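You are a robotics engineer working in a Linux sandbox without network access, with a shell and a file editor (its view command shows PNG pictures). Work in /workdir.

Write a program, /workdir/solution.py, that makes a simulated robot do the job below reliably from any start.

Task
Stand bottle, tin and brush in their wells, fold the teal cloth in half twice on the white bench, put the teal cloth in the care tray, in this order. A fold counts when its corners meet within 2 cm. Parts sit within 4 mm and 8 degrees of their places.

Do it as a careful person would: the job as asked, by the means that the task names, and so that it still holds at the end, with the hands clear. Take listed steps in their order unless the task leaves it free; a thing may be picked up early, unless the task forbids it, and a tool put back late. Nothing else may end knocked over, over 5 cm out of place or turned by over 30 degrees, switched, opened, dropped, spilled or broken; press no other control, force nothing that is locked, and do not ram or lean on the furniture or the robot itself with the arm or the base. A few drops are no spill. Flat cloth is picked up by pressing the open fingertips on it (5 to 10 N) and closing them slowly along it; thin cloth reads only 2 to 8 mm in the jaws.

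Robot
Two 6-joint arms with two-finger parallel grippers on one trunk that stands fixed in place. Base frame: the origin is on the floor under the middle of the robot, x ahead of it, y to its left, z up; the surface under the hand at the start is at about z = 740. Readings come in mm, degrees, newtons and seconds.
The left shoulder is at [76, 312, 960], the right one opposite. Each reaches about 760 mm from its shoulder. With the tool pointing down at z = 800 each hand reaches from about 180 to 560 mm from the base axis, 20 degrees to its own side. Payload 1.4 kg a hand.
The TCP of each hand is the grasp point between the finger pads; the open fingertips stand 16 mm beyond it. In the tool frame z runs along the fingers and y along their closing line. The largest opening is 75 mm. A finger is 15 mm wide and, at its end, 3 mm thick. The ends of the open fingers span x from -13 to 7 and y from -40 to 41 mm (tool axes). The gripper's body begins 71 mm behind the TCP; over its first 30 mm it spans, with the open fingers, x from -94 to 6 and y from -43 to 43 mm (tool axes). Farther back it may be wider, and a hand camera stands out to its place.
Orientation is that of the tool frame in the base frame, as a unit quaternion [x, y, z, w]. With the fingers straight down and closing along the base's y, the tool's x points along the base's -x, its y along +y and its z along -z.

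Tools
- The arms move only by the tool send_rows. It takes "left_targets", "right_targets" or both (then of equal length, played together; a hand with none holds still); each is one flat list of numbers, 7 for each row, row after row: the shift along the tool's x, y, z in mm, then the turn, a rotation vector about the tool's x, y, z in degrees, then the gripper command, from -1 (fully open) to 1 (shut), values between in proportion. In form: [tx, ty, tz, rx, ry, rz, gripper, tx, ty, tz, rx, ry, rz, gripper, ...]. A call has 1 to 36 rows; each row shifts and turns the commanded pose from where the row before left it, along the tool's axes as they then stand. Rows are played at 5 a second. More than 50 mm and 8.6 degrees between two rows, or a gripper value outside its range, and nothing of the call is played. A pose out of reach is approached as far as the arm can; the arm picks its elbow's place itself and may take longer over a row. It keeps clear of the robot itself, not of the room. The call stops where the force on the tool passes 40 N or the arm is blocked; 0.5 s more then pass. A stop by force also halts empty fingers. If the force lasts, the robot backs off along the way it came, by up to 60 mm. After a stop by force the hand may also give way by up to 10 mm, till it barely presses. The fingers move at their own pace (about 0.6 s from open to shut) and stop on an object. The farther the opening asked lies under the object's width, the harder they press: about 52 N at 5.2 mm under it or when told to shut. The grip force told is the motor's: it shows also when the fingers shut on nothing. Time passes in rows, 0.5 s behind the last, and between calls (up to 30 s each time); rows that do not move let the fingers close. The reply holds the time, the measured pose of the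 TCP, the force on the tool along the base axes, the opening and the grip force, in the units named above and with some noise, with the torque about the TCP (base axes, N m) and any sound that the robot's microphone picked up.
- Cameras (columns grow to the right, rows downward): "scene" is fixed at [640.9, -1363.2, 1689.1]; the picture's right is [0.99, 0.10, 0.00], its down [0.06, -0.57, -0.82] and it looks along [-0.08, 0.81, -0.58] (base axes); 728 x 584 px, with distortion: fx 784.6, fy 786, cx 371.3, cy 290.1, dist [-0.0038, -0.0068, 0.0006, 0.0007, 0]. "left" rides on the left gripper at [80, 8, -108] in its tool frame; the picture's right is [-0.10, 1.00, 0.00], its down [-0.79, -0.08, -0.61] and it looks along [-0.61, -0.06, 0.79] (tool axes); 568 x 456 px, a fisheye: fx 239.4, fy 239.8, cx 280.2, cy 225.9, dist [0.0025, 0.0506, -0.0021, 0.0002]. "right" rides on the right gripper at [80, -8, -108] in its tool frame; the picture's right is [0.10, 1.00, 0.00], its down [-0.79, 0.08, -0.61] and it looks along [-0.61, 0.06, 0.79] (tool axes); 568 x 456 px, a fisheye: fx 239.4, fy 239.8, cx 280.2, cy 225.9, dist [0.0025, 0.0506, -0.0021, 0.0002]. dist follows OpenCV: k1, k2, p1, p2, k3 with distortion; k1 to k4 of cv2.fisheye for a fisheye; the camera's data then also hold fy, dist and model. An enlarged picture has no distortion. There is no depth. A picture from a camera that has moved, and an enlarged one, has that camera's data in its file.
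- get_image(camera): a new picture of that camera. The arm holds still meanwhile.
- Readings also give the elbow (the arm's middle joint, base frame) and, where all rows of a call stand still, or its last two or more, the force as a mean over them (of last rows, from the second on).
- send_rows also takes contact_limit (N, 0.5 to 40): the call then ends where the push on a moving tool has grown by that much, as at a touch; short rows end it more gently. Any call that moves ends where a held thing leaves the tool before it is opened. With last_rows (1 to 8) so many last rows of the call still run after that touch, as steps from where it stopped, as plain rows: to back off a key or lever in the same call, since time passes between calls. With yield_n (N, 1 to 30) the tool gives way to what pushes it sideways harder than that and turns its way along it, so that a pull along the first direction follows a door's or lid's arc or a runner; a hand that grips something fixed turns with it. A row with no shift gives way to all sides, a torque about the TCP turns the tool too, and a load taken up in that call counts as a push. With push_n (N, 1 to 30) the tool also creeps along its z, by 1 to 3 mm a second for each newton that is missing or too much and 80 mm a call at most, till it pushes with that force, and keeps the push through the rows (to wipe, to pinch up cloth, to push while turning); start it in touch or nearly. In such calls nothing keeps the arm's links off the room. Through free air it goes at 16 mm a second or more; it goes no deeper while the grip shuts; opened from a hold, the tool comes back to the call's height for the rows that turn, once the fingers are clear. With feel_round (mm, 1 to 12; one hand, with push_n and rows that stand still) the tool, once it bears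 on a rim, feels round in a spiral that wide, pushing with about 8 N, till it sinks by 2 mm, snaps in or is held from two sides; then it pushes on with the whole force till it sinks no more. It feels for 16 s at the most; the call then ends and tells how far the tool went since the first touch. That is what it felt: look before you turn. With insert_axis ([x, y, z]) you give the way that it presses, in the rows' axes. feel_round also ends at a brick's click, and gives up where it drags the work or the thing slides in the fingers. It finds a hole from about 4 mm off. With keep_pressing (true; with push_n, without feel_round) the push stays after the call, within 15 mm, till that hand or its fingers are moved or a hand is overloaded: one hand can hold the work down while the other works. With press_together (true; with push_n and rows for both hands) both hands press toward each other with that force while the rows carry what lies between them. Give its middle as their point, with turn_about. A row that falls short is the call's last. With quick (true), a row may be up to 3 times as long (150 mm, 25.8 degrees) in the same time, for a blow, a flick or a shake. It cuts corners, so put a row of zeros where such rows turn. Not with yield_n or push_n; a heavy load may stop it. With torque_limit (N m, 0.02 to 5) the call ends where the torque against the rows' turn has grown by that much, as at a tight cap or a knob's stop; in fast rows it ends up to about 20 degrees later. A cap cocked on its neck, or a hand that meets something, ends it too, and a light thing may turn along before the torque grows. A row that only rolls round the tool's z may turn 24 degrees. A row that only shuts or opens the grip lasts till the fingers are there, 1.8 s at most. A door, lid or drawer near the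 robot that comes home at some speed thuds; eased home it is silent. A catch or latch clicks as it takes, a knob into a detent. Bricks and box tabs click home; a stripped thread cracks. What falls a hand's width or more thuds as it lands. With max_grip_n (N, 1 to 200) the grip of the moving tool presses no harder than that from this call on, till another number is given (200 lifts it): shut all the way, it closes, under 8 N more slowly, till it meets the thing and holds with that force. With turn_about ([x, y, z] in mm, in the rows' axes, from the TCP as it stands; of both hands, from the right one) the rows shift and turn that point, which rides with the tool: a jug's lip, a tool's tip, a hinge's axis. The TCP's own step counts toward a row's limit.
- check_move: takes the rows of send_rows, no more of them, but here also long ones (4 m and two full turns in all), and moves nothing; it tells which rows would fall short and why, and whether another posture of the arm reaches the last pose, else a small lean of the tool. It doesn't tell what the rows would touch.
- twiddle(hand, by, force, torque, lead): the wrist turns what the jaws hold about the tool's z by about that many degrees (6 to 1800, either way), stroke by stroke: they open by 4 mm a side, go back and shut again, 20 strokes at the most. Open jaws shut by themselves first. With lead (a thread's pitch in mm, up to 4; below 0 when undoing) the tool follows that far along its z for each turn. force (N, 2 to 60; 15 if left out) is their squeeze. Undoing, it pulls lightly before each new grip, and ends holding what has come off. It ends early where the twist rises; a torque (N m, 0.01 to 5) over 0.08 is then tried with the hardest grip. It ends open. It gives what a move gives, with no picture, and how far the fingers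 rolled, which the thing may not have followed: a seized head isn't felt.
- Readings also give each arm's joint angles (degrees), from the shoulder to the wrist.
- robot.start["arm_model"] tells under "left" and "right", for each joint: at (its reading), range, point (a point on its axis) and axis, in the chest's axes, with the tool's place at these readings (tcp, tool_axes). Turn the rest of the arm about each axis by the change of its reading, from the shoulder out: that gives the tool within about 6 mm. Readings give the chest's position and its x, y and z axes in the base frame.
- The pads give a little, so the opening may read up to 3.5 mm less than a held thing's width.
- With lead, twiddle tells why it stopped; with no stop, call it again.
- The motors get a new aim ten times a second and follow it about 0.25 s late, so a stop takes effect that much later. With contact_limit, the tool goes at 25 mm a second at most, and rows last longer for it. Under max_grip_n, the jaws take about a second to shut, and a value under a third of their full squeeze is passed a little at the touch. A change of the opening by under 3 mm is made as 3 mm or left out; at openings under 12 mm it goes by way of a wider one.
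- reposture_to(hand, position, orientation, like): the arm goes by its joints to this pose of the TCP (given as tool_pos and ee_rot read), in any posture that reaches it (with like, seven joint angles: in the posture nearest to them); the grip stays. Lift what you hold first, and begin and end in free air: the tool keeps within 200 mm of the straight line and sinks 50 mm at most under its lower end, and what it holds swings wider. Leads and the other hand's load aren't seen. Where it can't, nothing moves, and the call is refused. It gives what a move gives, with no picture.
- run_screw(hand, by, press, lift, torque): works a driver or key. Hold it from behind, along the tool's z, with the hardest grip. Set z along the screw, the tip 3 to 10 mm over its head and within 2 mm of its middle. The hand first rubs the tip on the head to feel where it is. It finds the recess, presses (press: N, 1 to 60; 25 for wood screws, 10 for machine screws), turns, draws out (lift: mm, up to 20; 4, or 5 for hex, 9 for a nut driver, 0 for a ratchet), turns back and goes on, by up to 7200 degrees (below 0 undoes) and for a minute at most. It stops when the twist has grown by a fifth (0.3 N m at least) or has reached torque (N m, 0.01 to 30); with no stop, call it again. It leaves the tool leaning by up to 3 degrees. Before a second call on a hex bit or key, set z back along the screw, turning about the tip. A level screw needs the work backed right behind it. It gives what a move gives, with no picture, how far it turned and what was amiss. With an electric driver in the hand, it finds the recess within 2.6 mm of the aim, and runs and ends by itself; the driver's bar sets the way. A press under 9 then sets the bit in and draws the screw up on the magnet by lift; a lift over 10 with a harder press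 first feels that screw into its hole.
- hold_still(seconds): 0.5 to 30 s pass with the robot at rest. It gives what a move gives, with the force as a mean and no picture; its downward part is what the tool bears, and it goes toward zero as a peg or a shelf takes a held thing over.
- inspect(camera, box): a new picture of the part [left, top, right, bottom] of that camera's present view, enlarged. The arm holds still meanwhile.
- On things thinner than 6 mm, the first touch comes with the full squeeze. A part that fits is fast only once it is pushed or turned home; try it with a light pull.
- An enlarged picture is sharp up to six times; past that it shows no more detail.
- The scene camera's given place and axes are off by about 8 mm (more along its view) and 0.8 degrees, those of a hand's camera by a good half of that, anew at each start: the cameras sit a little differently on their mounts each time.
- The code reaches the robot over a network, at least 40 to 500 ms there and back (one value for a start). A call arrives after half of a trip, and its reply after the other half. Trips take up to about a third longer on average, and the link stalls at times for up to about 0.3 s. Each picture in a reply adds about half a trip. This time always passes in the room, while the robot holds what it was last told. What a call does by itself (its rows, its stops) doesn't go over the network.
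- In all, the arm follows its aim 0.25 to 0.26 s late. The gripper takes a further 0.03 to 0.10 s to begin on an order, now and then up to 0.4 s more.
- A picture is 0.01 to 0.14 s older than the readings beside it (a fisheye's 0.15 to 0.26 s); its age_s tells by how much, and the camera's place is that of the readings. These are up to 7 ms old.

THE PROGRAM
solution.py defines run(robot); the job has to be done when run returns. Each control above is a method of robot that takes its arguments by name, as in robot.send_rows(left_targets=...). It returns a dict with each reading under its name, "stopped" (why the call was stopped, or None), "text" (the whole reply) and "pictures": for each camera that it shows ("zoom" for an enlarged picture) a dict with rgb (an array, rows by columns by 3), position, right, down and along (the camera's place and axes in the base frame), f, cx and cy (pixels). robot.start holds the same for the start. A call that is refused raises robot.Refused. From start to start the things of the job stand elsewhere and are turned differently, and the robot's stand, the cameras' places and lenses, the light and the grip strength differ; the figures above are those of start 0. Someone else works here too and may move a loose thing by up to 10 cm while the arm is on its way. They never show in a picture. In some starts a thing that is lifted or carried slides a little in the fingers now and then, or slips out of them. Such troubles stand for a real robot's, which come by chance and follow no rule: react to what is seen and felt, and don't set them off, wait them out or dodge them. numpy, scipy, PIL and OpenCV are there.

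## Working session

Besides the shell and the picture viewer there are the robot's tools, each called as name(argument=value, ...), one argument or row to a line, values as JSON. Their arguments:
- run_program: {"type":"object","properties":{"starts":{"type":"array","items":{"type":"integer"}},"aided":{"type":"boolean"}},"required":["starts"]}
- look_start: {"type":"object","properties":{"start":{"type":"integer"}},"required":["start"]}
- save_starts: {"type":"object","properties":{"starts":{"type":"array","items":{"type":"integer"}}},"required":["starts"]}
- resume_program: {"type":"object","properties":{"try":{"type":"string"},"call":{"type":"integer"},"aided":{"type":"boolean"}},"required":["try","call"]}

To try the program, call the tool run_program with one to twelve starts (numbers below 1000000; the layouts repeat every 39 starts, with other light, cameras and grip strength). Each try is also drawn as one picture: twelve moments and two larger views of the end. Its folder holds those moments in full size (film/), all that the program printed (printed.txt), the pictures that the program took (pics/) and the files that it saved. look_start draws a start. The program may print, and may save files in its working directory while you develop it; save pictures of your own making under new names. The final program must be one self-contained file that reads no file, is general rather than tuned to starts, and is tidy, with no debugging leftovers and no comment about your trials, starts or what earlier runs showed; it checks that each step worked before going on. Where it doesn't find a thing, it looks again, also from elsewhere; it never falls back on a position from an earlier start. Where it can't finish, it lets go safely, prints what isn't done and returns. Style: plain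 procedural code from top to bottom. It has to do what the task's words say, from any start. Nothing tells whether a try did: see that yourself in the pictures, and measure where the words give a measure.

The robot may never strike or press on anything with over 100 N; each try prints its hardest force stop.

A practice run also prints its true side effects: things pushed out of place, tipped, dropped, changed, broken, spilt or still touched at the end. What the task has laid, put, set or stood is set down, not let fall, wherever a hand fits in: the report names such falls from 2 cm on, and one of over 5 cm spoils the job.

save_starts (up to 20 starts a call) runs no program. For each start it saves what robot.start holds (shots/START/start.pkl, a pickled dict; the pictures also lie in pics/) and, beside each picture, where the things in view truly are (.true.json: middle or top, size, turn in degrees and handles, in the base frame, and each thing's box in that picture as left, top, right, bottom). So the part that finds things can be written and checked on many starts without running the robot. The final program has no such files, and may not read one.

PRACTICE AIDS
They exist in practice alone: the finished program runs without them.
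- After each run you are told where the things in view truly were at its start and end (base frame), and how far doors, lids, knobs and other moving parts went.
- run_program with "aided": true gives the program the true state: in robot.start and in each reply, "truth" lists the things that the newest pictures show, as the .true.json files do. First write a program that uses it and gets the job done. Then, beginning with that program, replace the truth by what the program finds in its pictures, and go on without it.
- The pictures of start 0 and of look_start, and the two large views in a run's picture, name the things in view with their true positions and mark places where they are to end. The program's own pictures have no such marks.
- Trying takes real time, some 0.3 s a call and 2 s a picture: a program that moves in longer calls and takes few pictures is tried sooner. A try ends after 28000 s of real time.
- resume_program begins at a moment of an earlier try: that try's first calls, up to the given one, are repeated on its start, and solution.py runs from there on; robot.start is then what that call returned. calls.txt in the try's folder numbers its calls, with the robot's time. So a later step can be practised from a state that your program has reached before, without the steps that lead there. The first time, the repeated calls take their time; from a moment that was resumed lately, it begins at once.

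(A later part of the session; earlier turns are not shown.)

```bash
cd /workdir; cat src/d_survey.py
```

```text
# ---------------------------------------------------------------- the cloth and the tray in pictures

CLOTH_SIDE = 343.0
CLOTH_LEVEL = BENCH + 1.5
TRAY_HALF = (145.0, 111.0)
TRAY_FLOOR = BENCH + 4.0
# For each well: its middle along and across the tray, its rim's height over the bench, its outer half sizes and corner radius.
WELLS = {'bottle': (110.0, 81.5, 24.0, 25.0, 25.0, 25.0),
         'tin': (110.0, 23.5, 17.0, 29.0, 29.0, 29.0),
         'brush': (110.0, -58.0, 18.0, 19.4, 44.4, 2.5)}


def in_tray(tray, points):
    """Points given along, across and over the tray (x, y, yaw), in the base frame."""
    return np.asarray(points, float) @ rotv([0, 0, tray[2]]).T + at(tray, BENCH)


def tray_edges():
    """Points on the tray's top edge and on the wells' rims, their inward normals, and which belong to rims."""
    points, inward = rounded_box(*TRAY_HALF, 12.0, 5.0)
    parts = [(points + 23.0 * UP, inward, np.zeros(len(points), bool))]
    for x, y, z, hx, hy, r in WELLS.values():
        points, inward = rounded_box(hx, hy, r, 3.0)
        parts.append((points + [x, y, z], inward, np.ones(len(points), bool)))
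    return [np.concatenate(column) for column in zip(*parts)]


def tray_hits(cam, tray, reach, rims=True):
    """The tray's edges as found in a picture: model points, pixels and normals."""
    local, inward, rim = tray_edges()
    points, inward = in_tray(tray, local), inward @ rotv([0, 0, tray[2]]).T
    tangents = np.cross(inward, UP)
    light = colours(cam).mean(2)
    hits, n, rise = edge_search(cam, -light, points, tangents, inward, reach)
    ok = ~rim & (rise > 0.04) & (np.sum(unit(cam['position'] - points) * inward, 1) > 0.1)
    ok &= (sample(light, hits - 3 * n) > 0.5) & (sample(light, hits + 3 * n) < 0.7)
    if rims:
        rim_hits, rim_n, rise = edge_search(cam, light, points, tangents, inward, reach)
        hits[rim], n[rim] = rim_hits[rim], rim_n[rim]
        ok |= rim & (rise > 0.012) & (sample(light, rim_hits + 3 * rim_n) < 0.8)
    ok &= ~behind_hand(cam, hits)
    return local[ok], hits[ok], n[ok], rim[ok]


def spot_tray(cam):
    """The tray as the grey rectangle with bench all round it: x, y and yaw, or None."""
    res = 4.0
    grid = level_grid(np.array([520.0, 0.0, BENCH + 14]), (480, 760), res)
    c = sample(colours(cam), project(cam, grid))
    light, teal = c.mean(2), tealness(c) > 0.2
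    grey = (light > 0.08) & (light < 0.62) & (np.ptp(c, axis=2) < 0.45 * c.max(2)) & ~teal
    bench = (light > 0.62) | teal
    patch = level_grid(np.zeros(3), (220, 220), res)
    best = (0.0, None)
    for yaw in range(-90, 90, 5):
        d = np.max(np.abs(patch @ rotv([0, 0, yaw]))[..., :2] - TRAY_HALF, axis=2)
        inside, ring = (d < -4).astype(np.float32), ((d > 6) & (d < 34)).astype(np.float32)
        score = cv2.filter2D(grey.astype(np.float32), -1, inside / inside.sum(), borderType=cv2.BORDER_CONSTANT)
        score *= cv2.filter2D(bench.astype(np.float32), -1, ring / ring.sum(), borderType=cv2.BORDER_CONSTANT)
        k = np.unravel_index(np.argmax(score), score.shape)
        if score[k] > best[0]:
            best = score[k], np.array([*grid[k][:2], yaw])
    return best[1] if best[0] > 0.5 else None


def fit_tray(cam, tray, reaches):
    """The tray's place fitted to its edges, and how many points on the wells' rims agree with it."""
    start, agree = np.array(tray, float), 0
    for reach in reaches:
        local, hits, n, rim = tray_hits(cam, tray, reach, rims=reach < 6)
        if len(local) < 20:
            return tray, 0
        fit = least_squares(lambda x: np.r_[np.sum((project(cam, in_tray(x, local)) - hits) * n, 1), (x - start) / 20],
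                            tray, loss='cauchy', f_scale=max(0.7, reach / 5))
        tray, agree = fit.x, int(np.sum(rim & (np.abs(fit.fun[:-3]) < 1.5)))
    return tray, agree


def cloth_mask(cam):
    """The largest teal patch of a picture."""
    mask = cv2.morphologyEx((tealness(colours(cam)) > 0.22).astype(np.uint8), cv2.MORPH_OPEN, np.ones((3, 3)))
    count, labels, stats, _ = cv2.connectedComponentsWithStats(mask)
    return labels == 1 + np.argmax(stats[1:, cv2.CC_STAT_AREA]) if count > 1 else mask > 0


def cloth_rim(cam, step=2.0):
    """Evenly spaced points counterclockwise round the cloth as seen, and which of them lie against bare bench."""
    contours = cv2.findContours(cloth_mask(cam).astype(np.uint8), cv2.RETR_EXTERNAL, cv2.CHAIN_APPROX_NONE)[0]
    if not contours or max(len(c) for c in contours) < 60:
        return np.zeros((0, 3)), np.zeros(0, bool)
    uv = gaussian_filter1d(max(contours, key=len)[:, 0].astype(float), 1.2, axis=0, mode='wrap')
    points = on_level(cam, uv, CLOTH_LEVEL)
    if cv2.contourArea(points[:, :2].astype(np.float32), True) < 0:
        points = points[::-1]
    run = np.r_[0, np.cumsum(norm(np.diff(points, axis=0)))]
    marks = np.linspace(0, run[-1], int(np.clip(run[-1] / step, 20, 3000)), endpoint=False)
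    points = np.stack([np.interp(marks, run, points[:, i]) for i in range(3)], -1)
    hits, n, ok = cloth_hits(cam, points, rim_tangents(points), 3)
    return np.where(ok[:, None], on_level(cam, hits, CLOTH_LEVEL), points), ok


def rim_tangents(points):
    return unit(np.roll(points, -2, 0) - np.roll(points, 2, 0))


def cloth_hits(cam, points, tangents, reach):
    c = colours(cam)
    hits, n, rise = edge_search(cam, -c[..., 0], points, tangents, np.cross(UP, tangents), reach)
    inner, outer = sample(c, hits + 4 * n), sample(c, hits - 4 * n)
    return hits, n, (rise > 0.03) & (tealness(inner) > 0.2) & (tealness(outer) < 0.12) & (outer[:, 0] > 0.42)


def rim_corner(points, ok, toward):
    """The cloth's corner that stands out most in this direction, and whether both its edges are in plain view."""
    k = int(np.argmax(points @ toward))
    lines, seen = [], True
    for sense in (-1, 1):
        span = (k + sense * np.arange(2, 11)) % len(points)
        mid = points[span, :2].mean(0)
        normal = np.linalg.svd(points[span, :2] - mid)[2][1]
        lines.append([*normal, normal @ mid])
        seen &= bool(ok[span].mean() > 0.6)
    lines = np.array(lines)
    if abs(np.linalg.det(lines[:, :2])) > 0.5:
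        corner = at(np.linalg.solve(lines[:, :2], lines[:, 2]), CLOTH_LEVEL)
        if norm(corner - points[k]) < 6:
            return corner, seen
    return points[k], False


def rim_corners(points, ok):
    """The four corners (near left, near right, far right, far left) and which of them are in plain view."""
    yaw = wrap(cv2.minAreaRect(points[:, :2].astype(np.float32))[2], 90)
    found = [rim_corner(points, ok, along(yaw + a)) for a in (135, -135, -45, 45)]
    return np.array([f[0] for f in found]), np.array([f[1] for f in found])


def side_lengths(corners):
    return norm(corners - np.roll(corners, -1, 0))


def hides(side, pose, points):
    """How far the arm keeps off the scene camera's lines of sight to these points."""
    eye = S['scene_view']['position']
    joints = np.vstack([links(side, joints_for(side, *pose)[0]), pose[0]])
    body = np.concatenate([np.linspace(a, b, 6) for a, b in zip(joints, joints[1:])]) - eye
    return norm(np.cross(body[:, None], unit(points - eye)[None])).min() - 60


def park_pose(side, points, rank=0):
    """A pose high over the near edge of the bench at which the arm hides the least of these points, or the next best."""
    poses = [(at(arm_base(side) + r * along(-SIGN[side] * a), 1000.0), tool(-SIGN[side] * a, 8))
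             for r in (190, 260) for a in ((0, -25, 25) if side == 'left' else (0, -25, -50, -75, 25))]
    poses.sort(key=lambda pose: 0.01 * (abs(pose[0][1] - arm_base(side)[1]) - pose[0][0]) - min(hides(side, pose, points), 30))
    return poses[rank]


def bench_points(half=(240, 480), step=60.0):
    return level_grid(np.array([520.0, 30.0, BENCH]), half, step).reshape(-1, 3)


def park(robot, sides, points=None, rank=0):
    poses = {s: park_pose(s, bench_points() if points is None else points, rank) for s in sides}
    ways = {s: [over(s, where(s)), pose] if where(s)[0][2] < SAFE - 15 else [pose] for s, pose in poses.items()
            if row_count(where(s), pose, 20.0, 10.0) > 1}
    if ways:
        travel(robot, ways)


def survey(robot):
    """Finds the tray and the open cloth, and rights the scene camera by their sizes. Gives whether it did."""
    cam = picture(robot, 'scene')
    rim, ok = cloth_rim(cam)
    if len(rim) < 300:
        return False
    cloth_cam = close_up(robot, 'scene', np.r_[rim + [15, 15, 0], rim - [15, 15, 0]])
    corners, seen = rim_corners(*cloth_rim(cloth_cam))
    whole = seen & np.roll(seen, -1)
    if not whole.any() or np.abs(side_lengths(corners) - CLOTH_SIDE).max() > 50:
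        return False
    corner_pixels = project(cloth_cam, corners)

    def cloth_misfit(x):
        lengths = side_lengths(on_level(moved(cloth_cam['told'], x), corner_pixels, CLOTH_LEVEL))
        return np.r_[whole * (lengths - CLOTH_SIDE) / 1.2, x[:3] / 8, x[3:6] / 0.5]
    x = least_squares(cloth_misfit, np.zeros(6), loss='soft_l1').x
    S['scene_view'] = moved({**cam, **cam['told']}, x)
    tray = spot_tray(S['scene_view'])
    if tray is None:
        return False
    tray_cam = close_up(robot, 'scene', around(at(tray, BENCH), 180, 24))
    fits = [fit_tray(moved({**tray_cam, **tray_cam['told']}, x), tray + [0, 0, turn], (40, 24, 12, 8, 5, 3)) for turn in (0, 90, 180, -90)]
    tray, agree = max(fits, key=lambda f: f[1])
    if agree < 30:
        return False
    x = np.r_[x, tray]
    for reach in (5, 3):
        local, hits, n, _ = tray_hits(moved({**tray_cam, **tray_cam['told']}, x), x[6:], reach)
        x = least_squares(lambda x: np.r_[cloth_misfit(x), np.sum((project(moved(tray_cam['told'], x), in_tray(x[6:], local)) - hits) * n, 1) / 2],
                          x, loss='soft_l1').x
    log('survey', agree, x, cloth_misfit(x)[:4])  #DEV
    S['scene_error'], S['tray'] = x[:6], np.array([*x[6:8], wrap(x[8])])
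    S['scene_view'] = moved({**cam, **cam['told']}, x)
    rim, ok = cloth_rim(moved({**cloth_cam, **cloth_cam['told']}, x))
    S['corners'] = rim_corners(rim, ok)[0]
    ok &= cKDTree(S['corners']).query(rim)[0] > 7
    S['outline'] = rim[ok], rim_tangents(rim)[ok]
    return True


# ---------------------------------------------------------------- fitting the errors of the arms

FINGERTIPS = np.array([[5.5, -39.15, 16.0], [5.5, 40.35, 16.0]])


def finger_points(opening):
    """Corner points of each finger in the tool frame."""
    shape = np.array([[6, 0, 16], [6, 3.5, 16], [-9, 0, 16], [-9, 3.5, 16], [7, 0, 0], [7, 9, 0], [-20, 0, -2], [-20, 9, -2],
                      [7, 0, -58], [7, 27, -52], [-62, 0, -58], [-62, 27, -52]], float)
    return [(shape + [0, opening / 2, 0]) * [1, sense, 1] for sense in (-1, 1)]


def hand_mask(cam):
    """The part of a hand's picture that the hand itself may cover."""
    if 'hand_mask' not in cam:
        mask = np.zeros(cam['rgb'].shape[:2], np.uint8)
        p, R = cam['hand']
        body = np.array([[x, y, z] for x in (-94, 7) for y in (-46, 46) for z in (-58, -100)], float)
        for part in (*finger_points(cam['opening']), body):
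            edges = (part[:, None, None] + (part[None, :, None] - part[:, None, None]) * np.linspace(0, 1, 6)[:, None]).reshape(-1, 3)
            edges = edges[(edges @ R.T + p - cam['position']) @ cam['along'] > 10]
            cv2.fillConvexPoly(mask, cv2.convexHull(np.round(project(cam, edges @ R.T + p)).astype(np.int32)), 1)
        size = 2 * int(cam['f'] / 100) + 1
        cam['hand_mask'] = cv2.dilate(mask, np.ones((size, size)))
    return cam['hand_mask']


def behind_hand(cam, uv):
    return sample(hand_mask(cam), uv) > 0 if 'hand' in cam else np.zeros(len(uv), bool)


def spot_fingertip(cam, guess):
    """The pixel of the point of a dark finger that stands up into the picture near guess, or None."""
    uv = np.stack(np.meshgrid(np.arange(-30, 30, 0.25), np.arange(-34, 34, 0.25)), -1) + guess
    light = cv2.GaussianBlur(cam['rgb'].max(2).astype(np.float32), (0, 0), 0.6)
    patch = cv2.remap(light, uv[..., 0].astype(np.float32), uv[..., 1].astype(np.float32), cv2.INTER_CUBIC)
    dark, bright = np.percentile(patch[-30:], 8), np.median(patch[:100])
    labels = cv2.connectedComponents((patch < (dark + bright) / 2).astype(np.uint8))[1]
    if bright < 2.2 * dark or not labels[-1].any():
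        return None
    finger = labels == np.bincount(labels[-1][labels[-1] > 0]).argmax()
    top = np.nonzero(finger.any(1))[0][0]
    if not (8 < top < 225 and 18 < finger[top + 12].sum() < 34 and 42 < finger[top + 40].sum() < 60):
        return None
    return np.array([uv[top + 6][finger[top + 6], 0].mean(), uv[top, 0, 1]])


def sight(cam, rough):
    """The camera's pose from the cloth's outline and the tray in its picture, with its weight; None where they don't show."""
    points, tangents = S['outline']
    spread = np.array([25, 25, 15, 4, 4, 4.0])
    x = np.zeros(6)
    if rough:
        rim, ok = cloth_rim(cam, 8.0)
        if ok.sum() < 30:
            return None
        uv, tree = project(cam, rim[ok]), cKDTree(points)
        for scale in (25, 8, 3):
            x = least_squares(lambda x: np.r_[tree.query(on_level(moved(cam, x), uv, CLOTH_LEVEL))[0], x / spread],
                              x, loss='cauchy', f_scale=scale, x_scale=spread, diff_step=None, max_nfev=40).x
    for reach in (8, 4, 2):
        now = moved(cam, x)
        hits, n, ok = cloth_hits(now, points[::2], tangents[::2], reach)
        model, hits, n = points[::2][ok], hits[ok], n[ok]
        if reach < 8:
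            now['hand_mask'] = hand_mask(cam)
            local, more, more_n, _ = tray_hits(now, S['tray'], reach, rims=False)
            model, hits, n = np.r_[model, in_tray(S['tray'], local)], np.r_[hits, more], np.r_[n, more_n]
        if len(model) < 70:
            return None
        fit = least_squares(lambda x: np.r_[np.sum((project(moved(cam, x), model) - hits) * n, 1), x / spread],
                            x, loss='cauchy', f_scale=max(0.5, reach / 5))
        x = fit.x
    if np.median(np.abs(fit.fun[:-6])) > 0.45:
        return None
    doubt = np.linalg.inv(fit.jac.T @ fit.jac) * 1.5 + np.diag([0.9, 0.9, 0.9, 0.17, 0.17, 0.17]) ** 2
    seen = moved(cam, x)
    return seen['position'], axes_of(seen), np.linalg.inv(np.linalg.cholesky(doubt))


def learn(cam):
    """Adds what a hand's picture tells of that arm's errors and fits them anew. Gives the picture with the camera righted."""
    side = cam['side']
    if cam['opening'] > 74:
        p, R = cam['reading']
        for tip in FINGERTIPS:
            uv = spot_fingertip(cam, project(cam['told'], p + R @ tip))
            if uv is not None:
                S['tips'][side].append((tip, rays(cam['told'], uv) @ axes_of(cam['told']).T))
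    seen = sight(cam, len(S['sightings'][side]) < 3) if 'outline' in S else None
    if seen:
        S['sightings'][side].append((cam['told'], cam['reading'], *seen))

    def misfit(errors):
        out = [errors / ERROR_SPREAD]
        for told, pose, position, axes, weight in S['sightings'][side]:
            model = as_mounted(side, told, pose, errors)
            out.append(weight @ np.r_[position - model['position'], vec_of(axes.T @ axes_of(model))])
        mounted = as_mounted(side, cam['told'], cam['reading'], errors)
        p, R = true_pose(side, cam['reading'], errors)
        out += [(unit(axes_of(mounted) @ (p + R @ tip - mounted['position'])) - ray)[:2] / 0.004 for tip, ray in S['tips'][side][:12]]
        return np.concatenate(out)
    S['errors'][side] = least_squares(misfit, S['errors'][side], loss='soft_l1', f_scale=2.0, x_scale=ERROR_SPREAD, max_nfev=12).x
    righted = as_mounted(side, {**cam, **cam['told']}, cam['reading'], S['errors'][side])
    righted.pop('hand_mask', None)
    righted['hand'] = true_pose(side, cam['reading'])
    log_learn(cam, righted, seen)  #DEV
    return righted


def calibrate(robot, side):
    """Looks at the cloth from several postures of one arm. Gives whether enough of them told where the hand is."""
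    middle, s = S['corners'].mean(0), SIGN[side]
    far = at(S['tray'], 0) + [40, 40, 0] if side == 'right' else middle + [20, 230, 0]
    views = [(middle + [-110, 110 * s, 0], -25 * s, 0), (middle + [-70, -20 * s, 0], -10 * s, 30),
             (middle + [-130, 170 * s, 0], -95 * s, 0), (far, -50 * s, 15), (middle + [-120, 30 * s, 0], 45 * s, 0)]
    for place, yaw, pitch in views:
        travel(robot, {side: leaned(side, (at(place, BENCH + 175), tool(yaw, pitch)), 8)})
        wait(robot, [side])
        learn(picture(robot, side))
    return len(S['sightings'][side]) >= 3


def find_tray(robot):
    """Finds the tray anew in the scene camera's view. Gives whether it did."""
    for rank in range(3):
        park(robot, SIDES, around(at(S['tray'], BENCH), 130), rank)
        guess = S['tray']
        if rank:
            guess = spot_tray(picture(robot, 'scene'))
            if guess is None:
                continue
            guess[2] = S['tray'][2] + wrap(guess[2] - S['tray'][2], 180)
        cam = close_up(robot, 'scene', around(at(guess, BENCH), 180, 24))
        tray = fit_tray(cam, guess, (24, 12, 8, 5, 3) if rank else (12, 8, 5, 3))[0]
        local, hits, n, rim = tray_hits(cam, tray, 3)
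        fits = np.abs(np.sum((project(cam, in_tray(tray, local)) - hits) * n, 1)) < 1.5
        log('find_tray', rank, tray, np.sum(fits & ~rim), np.sum(fits & rim))  #DEV
        if np.sum(fits) > 70:
            S['tray'] = tray
            return True
    return False


def cloth_in_place(robot):
    """Whether the cloth's outline still lies where the survey saw it."""
    points, tangents = S['outline']
    return cloth_hits(close_up(robot, 'scene', points), points, tangents, 3)[2].mean() > 0.6


def get_bearings(robot):
    """Surveys the bench and fits the errors of both arms. Gives whether it did."""
    picture(robot, 'scene')
    for rank in range(4):
        park(robot, SIDES, rank=rank)
        if survey(robot):
            S['sightings'] = {s: [] for s in SIDES}
            told = []
            for side in SIDES:
                told.append(calibrate(robot, side))
                park(robot, [side], rank=rank)
            if all(told) and cloth_in_place(robot):
                return True
    return False
```

```bash
cd /workdir; cat dev/a43.py dev/a44.py dev/a45.py dev/ed.py dev/cl.sh dev/a23.py; cat dev/f2.py | head -50
```

```text
import sys,glob,re,ast,numpy as np
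rows=[]
for d in sorted(sum([glob.glob(f'/workdir/runs/{r}_start*') for r in sys.argv[1:]],[])):
    L=open(d+'/log.txt').read().replace('np.float64','').split('\n')
    i=next((k for k,l in enumerate(L) if l.startswith('near the end')),None)
    if i is None: continue
    j=next((k for k in range(i,len(L)) if L[k].startswith('measured')),None)
    p=next((k for k in range(i,len(L)) if L[k].startswith('PINCH')),None)
    if p is None: continue
    c=np.array(ast.literal_eval(L[j+1].split('TRUE')[1].split('top')[0].strip()))
    pr=[l for l in L[j:p] if l.startswith('pressed')][-1]
    rows.append(((c[1]-c[2])[1],d.split('/')[-1].replace('start',''),(c[1]-c[2]).tolist(),L[p][6:],re.sub(r'array| +','',pr[8:])))
for r in sorted(rows): print(*r)
import glob,re,sys,ast,numpy as np
np.set_printoptions(suppress=True,precision=1,linewidth=200)
f=lambda s,k:np.array(re.search(' '+k+r'\[([^\]]*)\]',s).group(1).split(),float)
arrs=lambda s:[np.array(a.split(','),float) for a in re.findall(r'array\(\[([^\]]*)\]',s)]
def true(l): return np.array(ast.literal_eval(l.split('TRUE')[1].split('top')[0].strip()),float)
R=[]
for d in sorted(sum([glob.glob(f'/workdir/runs/{r}_start*') for r in sys.argv[1:]],[])):
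    L=open(d+'/log.txt').read().replace('np.float64','').split('\n')
    i=next((k for k,l in enumerate(L) if l.startswith('near the end')),None)
    if i is None: continue
    bias=next((float(l.split()[1]) for l in L if l.startswith('PAR') and int(d.split('/')[-1][:3])>=48),0)
    j=next(k for k in range(i,len(L)) if L[k].startswith('measured'))
    e=true(L[j+1]); c=true(L[i+1]); far=arrs(L[i])
    r=next(k for k in range(i,len(L)) if L[k].startswith('release')); rel=arrs(L[r])
    pk=[k for k in range(i) if L[k].startswith('pressed')]
    if len(pk)>1: continue
    pr=arrs(L[pk[-1]]); pin=[k for k in range(i) if L[k].startswith('PINCH')][-1]
    p0=[f([l for l in L[pk[-1]-4:pk[-1]] if f' {s} n' in l][-1],'p') for s in 'lr']; p1=[f([l for l in L[pin-4:pin] if f' {s} n' in l][-1],'p') for s in 'lr']
    m=[k for k in range(pk[0]) if L[k].startswith('measured')][-1]; t0=true(L[m+1]); lf=(t0[0]-t0[1])/np.linalg.norm(t0[0]-t0[1])
    left=e[3]-e[2]; left/=np.linalg.norm(left)
    out=[(e[0]-e[3])@left-bias,(e[1]-e[2])@left-bias, pr[0]@lf, pr[2]@lf, (p1[0]-p0[0])@lf,(p1[1]-p0[1])@lf, (rel[0]-far[0])@left+10-bias,(rel[1]-far[1])@left-10-bias, np.linalg.norm(far[0]-far[1])-343, np.linalg.norm(e[3]-e[2])-343,(e[3]-c[3])@left,(e[2]-c[2])@left]
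    R.append(out); print(d.split('/')[-1].replace('start',''),np.array(out))
R=np.array(R); print(R.mean(0),R.std(0))
for o in (0,1): print(np.round([np.corrcoef(R[:,o],R[:,k])[0,1] for k in range(R.shape[1])],2).tolist())
for o,ks in ((0,[2,4,6]),(1,[3,5,7]),(0,[2,3,4,5,6,7,8]),(1,[2,3,4,5,6,7,8])):
    X=np.c_[np.ones(len(R)),R[:,ks]]; w=np.linalg.lstsq(X,R[:,o],rcond=None)[0]; print(o,ks,np.round(w,2).tolist(),(R[:,o]-X@w).std().round(2))
import glob,re,sys,ast,numpy as np
np.set_printoptions(suppress=True,precision=1,linewidth=200)
f=lambda s,k:np.array(re.search(' '+k+r'\[([^\]]*)\]',s).group(1).split(),float)
arrs=lambda s:[np.array(a.split(','),float) for a in re.findall(r'array\(\[([^\]]*)\]',s)]
def true(l): return np.array(ast.literal_eval(l.split('TRUE')[1].split('top')[0].strip()),float)
R=[]
for d in sorted(sum([glob.glob(f'/workdir/runs/{r}_start*') for r in sys.argv[1:]],[])):
    L=open(d+'/log.txt').read().replace('np.float64','').split('\n')
    i=next((k for k,l in enumerate(L) if l.startswith('dragged2')),None)
    if i is None: continue
    j=next(k for k in range(i,len(L)) if L[k].startswith('measured'))
    m=[k for k in range(i) if L[k].startswith('measured')][-1]
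    pk=[k for k in range(m,i) if L[k].startswith('pressed')]; pin=[k for k in range(i) if L[k].startswith('PINCH')][-1]
    pl=float(re.findall(r'[-\d.]+',L[pin])[2])
    if not 3.7<pl<7.5: continue
    t0,e=true(L[m+1]),true(L[j+1]); cs=np.array(ast.literal_eval(re.search(r'\[\[.*\]\]',L[m]).group(0)),float)+.5
    lf=(t0[3]-t0[2])/np.linalg.norm(t0[3]-t0[2]); ah=np.array([lf[1],-lf[0],0])
    p0=f([l for l in L[pk[-1]-4:pk[-1]] if ' l n' in l][-1],'p'); p1=f([l for l in L[pin-4:pin] if ' l n' in l][-1],'p')
    r=next(k for k in range(i,len(L)) if L[k].startswith('release')); rel=np.array(re.search(r'\[([^\]]*)\]',L[r]).group(1).split(),float)
    a0=(t0[2]-p0)@ah; a1=(e[3]-rel)@ah
    out=[(e[2]-e[3])@ah,(e[1]-e[3])@ah-(t0[1]-t0[2])@ah,(e[2]-e[3])@lf,(e[1]-e[3])@lf,a0,(p1-p0)@ah,a1,a0-a1,(cs[2]-t0[2,:2])@ah[:2],(e[3]-rel)@lf,(t0[1]-t0[2])@lf,len(pk),p0[2]-756,np.degrees(np.arctan2(ah[1],ah[0]))]
    R.append(out); print(d.split('/')[-1].replace('start',''),np.array(out))
R=np.array(R); print(R.mean(0),R.std(0))
for o in range(4): print(np.round([np.corrcoef(R[:,o],R[:,k])[0,1] for k in range(R.shape[1])],2).tolist())
def edit(path,pairs):
    s=open(path).read()
    for a,b in pairs:
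        assert a in s, a
        s=s.replace(a,b,1)
    open(path,'w').write(s)
#!/bin/bash
# short cloth log of a run folder
grep -vE "^  #[0-9]+ (t[0-9.]+ [lr] n[0-9]+ p.*[0-9}] +$|picture)|FIT|^spot|learn|^pressed" $1/log.txt | sed -n '/^measured/,$p' | sed 's/np.float64//g; s/array//g; s/  */ /g' | cut -c1-${2:-200}
import sys,glob,re,ast,numpy as np
for d in sorted(glob.glob(f'/workdir/runs/{sys.argv[1]}_start*'),key=lambda d:(int(d.split('start')[1])%39,int(d.split('start')[1]))):
    L=open(d+'/log.txt').read().replace('np.float64','').split('\n')
    out=[d.split('_')[-1]]
    for i,l in enumerate(L):
        if l.startswith('PINCH'): out.append('P'+re.sub(r'[\[\] ]','',l[5:].split(')] [')[0])+')')
        if l.startswith(('INTRAY','STOW')): out.append(l.replace('STOW pitch','p').split('[')[0][:5] if l[0]=='S' else l)
        if l.startswith(('LIFT','ACROSS','RUFFLES')): out.append(l[0]+l.split(' ',1)[1].replace(' ','/'))
        if l.startswith('tails'): out.append('T'+'/'.join('%.0f'%float(x) for x in re.findall(r'[\d.]+',l)))
        if l.startswith('PAR'): out.append('\n     '+l)
        if l.startswith(('measured','end')) and i+1<len(L) and 'TRUE' in L[i+1]:
            c=np.array(ast.literal_eval(L[i+1].split('TRUE')[1].split('top')[0].strip()))
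            D=np.linalg.norm(c[:,None]-c[None],axis=2)
            if D[0,3]>200: continue
            if D[0,1]>200: out.append(f"F1 c0-c3{(c[0]-c[3]).tolist()} c1-c2{(c[1]-c[2]).tolist()}".replace(', ',','))
            else: out.append(f"{'END' if l.startswith('end') else 'F2'} {(c[:3,:2]-c[3,:2]).tolist()} max {D.max():.0f}".replace(', ',','))
        if 'stopped' in l or 'TEXT' in l: out.append('!'+l.split('stopped')[-1][:60] if 'stopped' in l else '!'+l[12:90])
    print(' '.join(out))


def second_fold_x(robot, opening, tilt, lead, roll, short, h0, wide, over_by=0.0, across=80.0):
    side = 'left'
    ahead, left = cloth_axes()
    yaw, c = heading(ahead), S['corners']
    point = c[2] - across * ahead
    outlines = hover(robot, {side: (point, left, yaw)}, opening)
    line = outlines and edge_line(outlines[side], point, left, 20.0)
    pinch(robot, {side: (line[0], left, yaw)}, opening, 10, tilt, lead)
    say('plies', width(side), squeeze(side), round(plies(side), 1))
    lift_off(robot, [side], 25)
    drag = max(c[3][1] - max(185, S['tray'][1] + TRAY_HALF[1] + 390), 10)
    end = at(c[3] - across * ahead - drag * left, BENCH)
    carry(robot, {side: [(end - 290 * left + 45 * UP, yaw), (end - 260 * left + 70 * UP, yaw)]})
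    carry(robot, {side: [(end - 191 * left + 80 * UP, yaw)]})
    cam = picture(robot, side)
    corner = corner_near(outline_in(cam), end + across * ahead, -ahead, -left, 30.0)
    line = edge_line(outline_in(cam), end, -left, 70.0)
    log_cloth('dragged2', corner, line, end + across * ahead)
    if corner is not None and line is not None:
        corner = on_level(cam, project(cam, corner), BENCH + 9)
        left = -line[1]
        ahead = np.cross(left, UP)
        end, yaw = at(corner - across * ahead, BENCH), heading(ahead)
    settle(robot, carry(robot, {side: [(end + (a - short) * left + h * UP, yaw, -roll * k) for a, h, k in ((-85, 65, .5), (-29, 40, .9), (-4, h0 + 8, 1), (0, h0, 1))]}), 1.5, 2)
    log('release', fingertips(side), width(side))
    snap(robot, end - 86 * left, 130)
    p = end - short * left + h0 * UP
    if roll:
        p = p + (wide - 5) / 2 * (np.sin(np.radians(roll)) * UP - np.cos(np.radians(roll)) * left)
        carry(robot, {side: [(p, yaw, -roll)]}, 4.0, wide)
    else:
        set_grip(robot, [side], wide)
    snap(robot, end - 86 * left, 130)
    out = at(end + (8 + 0.3 * roll) * left, p[2] + 1)
    carry(robot, {side: [(out, yaw, -roll), (out + 50 * UP, yaw, -roll / 2)]}, 6.0)
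    dev_top(robot, side, end - 60 * left, yaw)
    park(robot, SIDES)
    dev_rel(robot, 'F2', end - 86 * left, 130)
```

```bash
cd /workdir; python3 dev/a44.py 048; python3 dev/a45.py 047 048; python3 dev/a43.py 048
```

```text
048_100 [-0.9  7.2  0.2 -0.   1.5  1.   0.2  0.1  2.1  0.1 -3.  -1.9]
048_109 [-1.9  7.1 -0.3  1.1  1.1  1.9 -1.4  3.8  2.4  0.1 -1.  -1. ]
048_113 [-3.3  6.4  0.2 -0.   0.9  0.5 -0.4  1.7  4.4 -0.1  0.3  0.4]
048_22 [-3.  12.   0.7  0.3  2.7  1.6  0.2  7.1  1.7  1.   0.  -1.1]
048_31 [-1.7  9.   0.3  0.4  1.5  1.5 -0.   6.7  2.5  1.3  0.  -0.3]
048_35 [-3.9 10.  -0.3  0.4  1.5 -0.1 -2.   8.4  4.5  1.   0.  -1. ]
048_48 [-3.  11.   1.1  2.   1.5  1.   0.2  5.8  1.2  1.   0.   0. ]
048_61 [-2.8  8.1  0.3  0.3  1.6  0.6 -0.6 -0.5  3.2  1.1  0.  -1.1]
048_70 [-4.9  4.4 -0.   2.2  1.3  1.1  0.3  1.7  2.  -2.6  1.   4.6]
048_74 [-4.   5.   0.4  0.2  0.6  0.3 -2.4  0.5  3.4  1.  -1.  -1. ]
048_87 [-1.8 13.1  0.3 -0.4  1.1  1.3  0.1  6.9  2.4  1.2  0.  -0.1]
048_9 [-5.   7.1 -0.1  2.1  1.3  1.   0.1  4.5  2.4  0.1  1.   1.8]
[-3.   8.4  0.2  0.7  1.4  1.  -0.5  3.9  2.7  0.4 -0.2 -0.1] [1.2 2.6 0.4 0.9 0.5 0.6 0.9 3.  1.  1.  1.  1.7]
[1.0, 0.4, 0.19, -0.58, 0.13, 0.45, 0.19, 0.03, -0.22, 0.41, -0.68, -0.66]
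[0.4, 1.0, 0.42, -0.3, 0.51, 0.22, 0.26, 0.75, -0.26, 0.65, 0.07, -0.39]
0 [2, 4, 6] [-3.15, 0.44, 0.08, 0.18] 1.19
1 [3, 5, 7] [6.0, -1.06, 0.64, 0.64] 1.46
0 [2, 3, 4, 5, 6, 7, 8] [-1.01, -0.18, -1.16, -0.31, 0.72, 0.04, -0.0, -0.51] 0.67
1 [2, 3, 4, 5, 6, 7, 8] [10.84, 0.76, -1.5, 0.19, -1.09, 0.38, 0.65, -1.15] 0.97
048_100 [-6.1 -9.1 -3.9  3.3 81.5  1.6 85.5 -3.9  0.5 42.6  7.2  1.   4.4  1. ]
048_109 [-3.   1.  -1.9  7.1 81.8  2.3 79.1  2.8 -0.5 37.1  7.1  2.   6.   1.2]
048_113 [  5.3  12.2 -10.4  -5.5  81.3   2.3  73.8   7.5   0.5  42.4   6.4   1.    4.2   4.2]
048_70 [ 2.   5.  -0.1 10.1 81.6  1.2 78.8  2.8  0.5 36.   9.4  3.   5.3  2.7]
048_87 [ 0.9 -2.1 -2.  10.2 81.1  1.7 80.7  0.4  0.5 37.1 13.1  3.   3.4  1.8]
[-0.2  1.4 -3.7  5.  81.5  1.8 79.6  1.9  0.3 39.1  8.6  2.   4.7  2.2] [4.  7.1 3.6 5.8 0.3 0.4 3.7 3.7 0.4 2.9 2.4 0.9 0.9 1.2]
[1.0, 0.89, -0.43, -0.31, -0.51, 0.12, -0.88, 0.85, 0.38, -0.1, 0.15, 0.21, -0.27, 0.93]
[0.89, 1.0, -0.5, -0.46, -0.13, 0.36, -0.98, 0.98, 0.04, -0.04, -0.24, -0.0, 0.12, 0.9]
[-0.43, -0.5, 1.0, 0.97, 0.43, -0.66, 0.53, -0.51, -0.25, -0.8, 0.52, 0.76, 0.35, -0.66]
[-0.31, -0.46, 0.97, 1.0, 0.24, -0.64, 0.47, -0.46, -0.17, -0.85, 0.69, 0.86, 0.19, -0.6]
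6 048_113 [-6, 6, 15] [(6.4, 25.8, 5.0)] [(32.5)] [(([1.,-0.6,2.7]),([0.1,-0.7,-0.4]))]
7 048_100 [-10, 7, 14] [(4.1, 59.9, 4.3)] [(30.9)] [(([1.2,-0.3,2.9]),([0.2,-0.3,-0.1]))]
7 048_109 [-7, 7, 16] [(10.6, 51.9, 10.3)] [(31.9)] [(([1.,-0.2,4.5]),([-0.1,-0.4,0.1]))]
9 048_70 [-8, 9, 17] [(10.8, 51.3, 10.4)] [(32.2)] [(([1.,-0.6,3.5]),([0.1,-0.1,-0.2]))]
10 048_74 [-6, 10, 16] [(3.5, 11.8, 2.5)] [(32.3)] [(([0.8,-0.8,3.7]),([0.3,-0.4,-0.1]))]
12 048_9 [-3, 12, 15] [(4.6, 14.9, 3.4)] [(33.5)] [(([1.,-0.8,2.2]),([0.2,-0.2,-0.2]))]
13 048_61 [-4, 13, 15] [(3.2, 16.7, 2.4)] [(31.3)] [(([2.2,-0.4,3.8]),([0.3,-0.5,-0.3]))]
13 048_87 [-3, 13, 16] [(11.1, 53.7, 10.9)] [(32.3)] [(([0.3,0.3,1.8]),([-0.1,-0.1,0.]))]
14 048_31 [-1, 14, 15] [(2.9, 14.3, 2.1)] [(32.8)] [(([1.2,0.,4.1]),([0.2,-0.2,0.]))]
15 048_35 [0, 15, 16] [(9.6, 51.1, 9.2)] [(32.2)] [(([0.2,-0.5,3.9]),([-0.2,-0.1,0.2]))]
16 048_48 [-3, 16, 17] [(2.9, 54.1, 2.9)] [(33.2)] [(([1.,0.8,1.6]),([-0.,0.,-0.2]))]
17 048_22 [-3, 17, 17] [(2.7, 60.0, 2.8)] [(32.2)] [(([0.2,-0.5,3.1]),([0.2,-0.2,-0.1]))]
```

```bash
cd /workdir; cat dev/lib.py; ls /tmp/w/st_*; grep -n "def zoom_on" -A12 src/*.py; grep -n "tealness\|cloth_mask\|cloth_hits" src/*.py
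```

```text
import glob,os,json
_cwd=os.getcwd(); os.makedirs('/tmp/w',exist_ok=True); _src=''.join(open(f).read() for f in sorted(glob.glob('/workdir/src/[a-y]_*.py'))); os.chdir('/tmp/w'); open('/tmp/w/all.py','w').write(_src); exec(compile(_src,'/tmp/w/all.py','exec')); os.chdir(_cwd)
np.set_printoptions(suppress=True,precision=1,linewidth=200)
def load_run(d):
    D=pickle.load(open(d+'/dev.pkl','rb')); files=sorted(f for f in glob.glob(d+'/pics/*.png') if not os.path.basename(f).startswith('000'))
    out=[]
    for (n,name,cam,tr),f in zip(D['pics'],files):
        cam=dict(cam); cam['rgb']=cv2.imread(f)[:,:,::-1].copy(); cam['n']=n; cam['name']=name; cam['truth']=tr; cam['file']=f
        if 'model' not in cam and name!='scene' and 'white' not in cam: cam['white']=white_of([c for c in out if c['name']==name and 'model' in c][-1])
        out.append(cam)
    return out,D['S']
def show(ims,cols=3,w=500,name='/workdir/dev/last.png'):
    DEV['snaps']=ims; sheet(cols,w,name)
def dots(im,uv,col=(255,0,0),r=1.0):
    for u,v in np.asarray(uv).reshape(-1,2):
        if abs(u)<1e4 and abs(v)<1e4: cv2.circle(im,(int(u*16),int(v*16)),int(r*16),col,-1,16,4)
    return im
/tmp/w/st_038_start1.pkl
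/tmp/w/st_038_start11.pkl
/tmp/w/st_038_start14.pkl
/tmp/w/st_038_start15.pkl
/tmp/w/st_038_start19.pkl
/tmp/w/st_038_start24.pkl
/tmp/w/st_038_start26.pkl
/tmp/w/st_038_start38.pkl
/tmp/w/st_038_start7.pkl
/tmp/w/st_048_start100.pkl
/tmp/w/st_048_start109.pkl
/tmp/w/st_048_start113.pkl
/tmp/w/st_048_start22.pkl
/tmp/w/st_048_start31.pkl
/tmp/w/st_048_start35.pkl
/tmp/w/st_048_start48.pkl
/tmp/w/st_048_start61.pkl
/tmp/w/st_048_start70.pkl
/tmp/w/st_048_start87.pkl
/tmp/w/st_048_start9.pkl
src/e_wells.py:12:def zoom_on(robot, camera, points, margin):
src/e_wells.py-13-    return close_up(robot, camera, np.concatenate([points + margin * d for d in np.r_[np.eye(3), -np.eye(3)]]))
src/e_wells.py-14-
src/e_wells.py-15-
src/e_wells.py-16-def refit(robot, camera, name, pose):
src/e_wells.py-17-    """The pose of a thing that lies free near pose, fitted in an enlarged picture; None where it is not there."""
src/e_wells.py-18-    cam = zoom_on(robot, camera, points_at(name, pose), 14.0)
src/e_wells.py-19-    sunk = WELLS[name][2] if norm(pose[0] - well_of(name)[0]) < 10 else -1.0
src/e_wells.py-20-    found, agree = fit_thing(cam, name, pose, ON_LEVEL, reaches=WIDE[1:], sunk=sunk)
src/e_wells.py-21-    if agree < 0.75:
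src/e_wells.py-22-        other, better = fit_thing(cam, name, pose, ANYHOW, reaches=WIDE, sunk=sunk)
src/e_wells.py-23-        if better > max(agree + 0.15, 0.7):
src/e_wells.py-24-            found, agree = other, better
src/c_see.py:93:def tealness(c):
src/d_survey.py:52:    light, teal = c.mean(2), tealness(c) > 0.2
src/d_survey.py:81:def cloth_mask(cam):
src/d_survey.py:83:    mask = cv2.morphologyEx((tealness(colours(cam)) > 0.22).astype(np.uint8), cv2.MORPH_OPEN, np.ones((3, 3)))
src/d_survey.py:90:    contours = cv2.findContours(cloth_mask(cam).astype(np.uint8), cv2.RETR_EXTERNAL, cv2.CHAIN_APPROX_NONE)[0]
src/d_survey.py:100:    hits, n, ok = cloth_hits(cam, points, rim_tangents(points), 3)
src/d_survey.py:108:def cloth_hits(cam, points, tangents, reach):
src/d_survey.py:112:    return hits, n, (rise > 0.03) & (tealness(inner) > 0.2) & (tealness(outer) < 0.12) & (outer[:, 0] > 0.42)
src/d_survey.py:275:        hits, n, ok = cloth_hits(now, points[::2], tangents[::2], reach)
src/d_survey.py:360:    return cloth_hits(close_up(robot, 'scene', points), points, tangents, 3)[2].mean() > 0.6
src/f_cloth.py:93:    inside = cv2.erode(sample(cloth_mask(cam).astype(np.uint8), uv) * in_view(cam, uv), np.ones((41, 41))) > 0
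```

```bash
cd /workdir; cat src/e_things.py
```

```text
# ---------------------------------------------------------------- bottle, tin, brush and their wells in pictures

def lathe(profile):
    return np.array([r * along(a) + z * UP for r, z in profile for a in range(0, 360, 6)])


def brush_back(hx=40.0, hy=15.4, bottom=16.3, top=36.0, r=5.3):
    ball = [np.cos(np.radians(e)) * along(a) + np.sin(np.radians(e)) * UP for a in range(0, 360, 15) for e in range(-90, 91, 15)]
    middles = [[sx * (hx - r), sy * (hy - r), z] for sx in (-1, 1) for sy in (-1, 1) for z in (bottom + r, top - r)]
    return (np.array(middles)[:, None] + r * np.array(ball)).reshape(-1, 3)


def share(c, i, j):
    return (c[..., i] - c[..., j]) / (c[..., i] + c[..., j] + 0.06)


def lid_shade(c):
    return np.sqrt(np.maximum(share(c, 0, 1), 0.0) + 0.03)


def wood_shade(c):
    return np.maximum(share(c, 0, 2), 0.0)


def cap_shade(c):
    return 0.5 * share(c, 1, 0) - 0.6 * np.sqrt(c[..., 2])


def body_shade(c):
    return np.sqrt(c[..., 0])


# The parts of each thing that stand out: their points, what rises toward their inside, and up to which height their outline shows.
PARTS = {'bottle': [(lathe([(11.8, 96.1), (11.8, 112.7), (10.5, 114.0)]), cap_shade, 200),
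                    (lathe([(19.3, 0.0), (20.3, 1.0), (20.3, 72.0)]), body_shade, 71)],
         'tin': [(lathe([(22.0, 32.0)]), lid_shade, 200), (lathe([(23.2, 0.7), (23.2, 20.0)]), body_shade, 19)],
         'brush': [(brush_back(), wood_shade, 200)]}


def is_green(c):
    return (share(c, 1, 0) > 0.1) & (share(c, 1, 2) > 0.0)


def is_pale(c):
    return (np.abs(share(c, 0, 1)) < 0.09) & (np.abs(share(c, 1, 2)) < 0.09) & (c[..., 1] > 0.4)


def is_red(c):
    return (share(c, 0, 1) > 0.1) & (share(c, 0, 1) > 1.6 * share(c, 1, 2))


def is_wood(c):
    return (share(c, 1, 2) > 0.09) & (share(c, 0, 1) > 0.05) & (share(c, 0, 1) < 1.6 * share(c, 1, 2))


def is_plain(c):
    return share(c, 0, 2) < 0.1


def hoops(rings, hx=0.0, hy=0.0):
    """Points and normals on rings (radius, height, slope of the normal) round a level rectangle."""
    points, normals = [], []
    for r, z, slope in rings:
        ring, inward = rounded_box(hx + r, hy + r, r, max(r / 2.5, hx / 4))
        points.append(ring + z * UP)
        normals.append(np.sin(np.radians(slope)) * UP - np.cos(np.radians(slope)) * inward)
    return np.concatenate(points), np.concatenate(normals)


# The patches of colour on and round each thing: points, normals, colour, and the share of them that has it.
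PATCHES = {'bottle': [(*hoops([(7, 114, 90), (11.8, 100, 0), (11.8, 109, 0)]), is_green, 1.0),
                      (*hoops([(19, 79, 25), (16.5, 85, 35)]), is_pale, 1.0),
                      (*hoops([(20.3, 65, 0)]), is_green, 0.4), (*hoops([(20, 6, 0), (20, 20, 0)]), is_pale, 0.9)],
           'tin': [(*hoops([(11, 32, 90), (19, 32, 90)]), is_red, 1.0), (*hoops([(32, 32, 90)]), is_plain, 0.8)],
           'brush': [(*hoops([(2, 36, 90), (9, 36, 90), (15, 22, 0), (15, 30, 0)], 25), is_wood, 1.0),
                     (*hoops([(42, 30, 90)], 25), is_plain, 0.8)]}


def rests(name, toppled):
    """The ways in which a thing may rest: its foot from the point under its middle, and its axes."""
    if not toppled:
        return [standing(np.zeros(3), yaw) for yaw in (range(0, 180, 10) if name == 'brush' else [0])]
    turns = [rotv([0, 0, yaw]) @ rotv([90, 0, 0]) for yaw in range(0, 360, 10)]
    return [(THICKNESS[name] / 2 * UP - R[:, 2] * BLOCKS[name][-1][4] / 2, R) for R in turns]


def spot_thing(cam, name, places, toppled=False):
    """The pose at one of these places that best explains the colours of a picture, and how well (0 to 1)."""
    masks = [test(colours(cam)).astype(np.float32) for _, _, test, _ in PATCHES[name]]
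    hidden = hand_mask(cam) if 'hand' in cam else np.zeros(masks[0].shape, np.uint8)
    best = None, 0.0
    for foot, R in rests(name, toppled):
        uv = project(cam, places + foot + R @ PATCHES[name][0][0].mean(0))
        keep = in_view(cam, uv)
        keep[keep] = masks[0][uv[keep, 1].astype(int), uv[keep, 0].astype(int)] > 0
        feet = places[keep][:30000] + foot
        score = np.ones(len(feet))
        for (points, normals, _, enough), mask in zip(PATCHES[name], masks):
            if len(feet):
                world = feet[:, None] + points @ R.T
                uv = project(cam, world)
                faced = np.sum(unit(cam['position'] - world) * (normals @ R.T), 2) > 0.25
                shown = faced & in_view(cam, uv) & (sample(hidden, uv) == 0)
                part = ((sample(mask, uv) * shown).sum(1) + 0.5 * enough) / (0.6 * shown.sum(1) + 0.4 * faced.sum(1) + 0.5)
                score *= 0.97 * np.minimum(part / enough, 1.0) + 0.03 * part
                feet, score = feet[score > 0.25], score[score > 0.25]
        if len(feet) and score.max() > best[1]:
            peak = (score > score.max() - 0.02) & (norm(feet - feet[np.argmax(score)]) < 10)
            best = (feet[peak].mean(0), R), score.max()
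    return best


def silhouette(cam, pose, points, count=90):
    """Points on the outline of a convex part, in its own frame, with their pixels and inward normals."""
    uv = project(cam, points @ pose[1].T + pose[0])
    hull = cv2.convexHull(uv.astype(np.float32), returnPoints=False)[:, 0]
    hull = np.r_[hull, hull[0]]
    run = np.r_[0, np.cumsum(norm(np.diff(uv[hull], axis=0)))]
    marks = np.linspace(0, run[-1], count, endpoint=False)
    local = np.stack([np.interp(marks, run, points[hull, i]) for i in range(3)], -1)
    uv = project(cam, local @ pose[1].T + pose[0])
    t = unit(np.roll(uv, -1, 0) - np.roll(uv, 1, 0))
    n = np.stack([-t[:, 1], t[:, 0]], -1)
    return local, uv, n * np.sign(np.sum((uv.mean(0) - uv) * n))


def shifted(pose, x, axes, pivot):
    """The pose shifted by x[:3] and turned about pivot by x[3:], both along axes."""
    turn = rotv(axes @ x[3:])
    return pivot + turn @ (pose[0] - pivot) + axes @ x[:3], turn @ pose[1]


def fit_edges(cam, pose, edges, spread, axes, pivot, reaches):
    """Fits a pose to what edges finds. Gives it and the share of the edges in view that agree."""
    scale = cam['f'] / norm(pivot - cam['position'])
    x, agree = np.zeros(6), 0.0

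    def misfit(x):
        p, R = shifted(pose, x, axes, pivot)
        return np.r_[np.sum((project(cam, local @ R.T + p) - hits) * n, 1) / blur, 2 * x / spread]
    for reach in reaches:
        local, hits, n, sought = edges(shifted(pose, x, axes, pivot), max(reach * scale, 1.5))
        if len(local) < 15:
            return pose, 0.0
        blur = max(0.5, reach * scale / 4)
        fit = least_squares(misfit, x, loss=robust(len(local)), x_scale=spread, max_nfev=20)
        x, agree = fit.x, np.sum(np.abs(fit.fun[:-6]) < 2) / sought
    return shifted(pose, x, axes, pivot), agree


def robust(count):
    """A loss that forgives outliers among the first residuals, but not among the rest."""
    def loss(z):
        out = np.array([np.log1p(z), 1 / (1 + z), -1 / (1 + z) ** 2])
        out[:, count:] = z[count:], np.ones(len(z) - count), np.zeros(len(z) - count)
        return out
    return loss


def fit_thing(cam, name, pose, spread, axes=np.eye(3), pivot=None, reaches=(5, 3, 1.5, 0.8), sunk=-1.0):
    """Fits a thing's pose to its outline, of which what lies under sunk is hidden. Gives it and the share that agrees."""
    shades = [shade(colours(cam)) for _, shade, _ in PARTS[name]]

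    def edges(pose, reach):
        found, sought = [], 0
        for (points, shade, top), image in zip(PARTS[name], shades):
            local, uv, n = silhouette(cam, pose, points)
            hits, rise = steepest(cam, image, uv, n, reach, either=shade is body_shade)
            shown = (local[:, 2] < top) & (local[:, 2] > sunk) & in_view(cam, uv) & ~behind_hand(cam, uv)
            ok = shown & (rise > 0.014)
            found.append((local[ok], hits[ok], n[ok]))
            sought += shown.sum()
        return (*(np.concatenate(column) for column in zip(*found)), max(sought, 45))
    pivot = pose[0] + 0.5 * BLOCKS[name][-1][4] * pose[1][:, 2] if pivot is None else pivot
    return fit_edges(cam, pose, edges, np.asarray(spread, float), axes, pivot, reaches)


def well_of(name):
    """The pose of a thing that stands in its well."""
    return standing(in_tray(S['tray'], [*WELLS[name][:2], 4.0]), S['tray'][2] + 90)


def covers(cam, name, pose):
    """The part of a picture that a thing at pose covers."""
    mask = np.zeros(cam['rgb'].shape[:2], np.uint8)
    uv = project(cam, (thing_points(name) * [1.06, 1.06, 1.02] - 0.5 * UP) @ pose[1].T + pose[0])
    return cv2.fillConvexPoly(mask, cv2.convexHull(np.round(uv).astype(np.int32)), 1)


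def rim_of(name):
    """Points on both edges of a well's rim, in the tray's frame, and the directions in which the rim lies from them."""
    x, y, z, hx, hy, r = WELLS[name]
    rim, inward = rounded_box(hx, hy, r, 2.5)
    return np.r_[rim, rim + (1.7 if name == 'brush' else 2.55) * inward] + [x, y, z], np.r_[inward, -inward]


def tray_ridges():
    """The same for all the light ridges of the tray."""
    wall, inward = rounded_box(TRAY_HALF[0] - 5, TRAY_HALF[1] - 5, 7.0, 2.5)
    divider = np.array([[77.5, y, 24.0] for y in np.arange(-104, 105, 2.5)])
    parts = [rim_of(name) for name in WELLS] + [(wall + 23.5 * UP, -inward), (divider, np.tile([-1.0, 0, 0], (len(divider), 1)))]
    return [np.concatenate(column) for column in zip(*parts)]


def fit_well(cam, name, hidden, guess, span):
    """The pose of a well within span of guess, from the light ridge of its rim, and the share of the rim that agrees."""
    light = np.log(cv2.GaussianBlur(colours(cam).mean(2), (0, 0), 0.8) + 0.03)
    hidden, well = hidden | hand_mask(cam), well_of(name)

    def shows(uv):
        return in_view(cam, uv) & (sample(hidden, uv) == 0)
    points, toward = tray_ridges()
    near = (norm(points[:, :2] - WELLS[name][:2]) < 62) & shows(project(cam, in_tray(S['tray'], points)))
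    if near.sum() < 30:
        return well, 0.0
    shifts = np.concatenate([level_grid(guess - well[0] + z * UP, (span, span), 0.6).reshape(-1, 1, 3) for z in (-2.0, 0.0, 2.0)])
    on, off = (project(cam, in_tray(S['tray'], points[near] + d * toward[near]) + shifts) for d in (0.9, -0.9))
    shown = shows(on) & shows(off)
    rises = np.tanh(3 * (sample(light, on) - sample(light, off))) * shown
    score, shifts = rises.sum(1) / (shown.sum(1) + 0.2 * near.sum()), shifts[:, 0]
    points, toward = rim_of(name)
    local, toward = (in_tray(S['tray'], points) - well[0]) @ well[1], toward @ rotv([0, 0, 90])

    def edges(pose, reach):
        points = local @ pose[1].T + pose[0]
        hits, n, rise = edge_search(cam, light, points, np.cross(toward, UP) @ pose[1].T, toward @ pose[1].T, reach)
        shown = shows(project(cam, points))
        ok = shown & (rise > 0.008)
        return local[ok], hits[ok], n[ok], max(shown.sum(), 50)
    fits, sight_line = [], unit(well[0] - cam['position'])
    for _ in range(5 if span > 5 else 2):
        shift = shifts[np.argmax(score)]
        fits.append(fit_edges(cam, (well[0] + shift, well[1]), edges, np.array([4, 4, 3, 0.7, 0.7, 2.0]), np.eye(3),
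                              well[0] + local.mean(0)[2] * UP, (1.5, 1.0, 0.6)))
        score[norm(np.cross(shifts - shift, sight_line)) < 2.2] = -np.inf
    return max(fits, key=lambda f: f[1])
```

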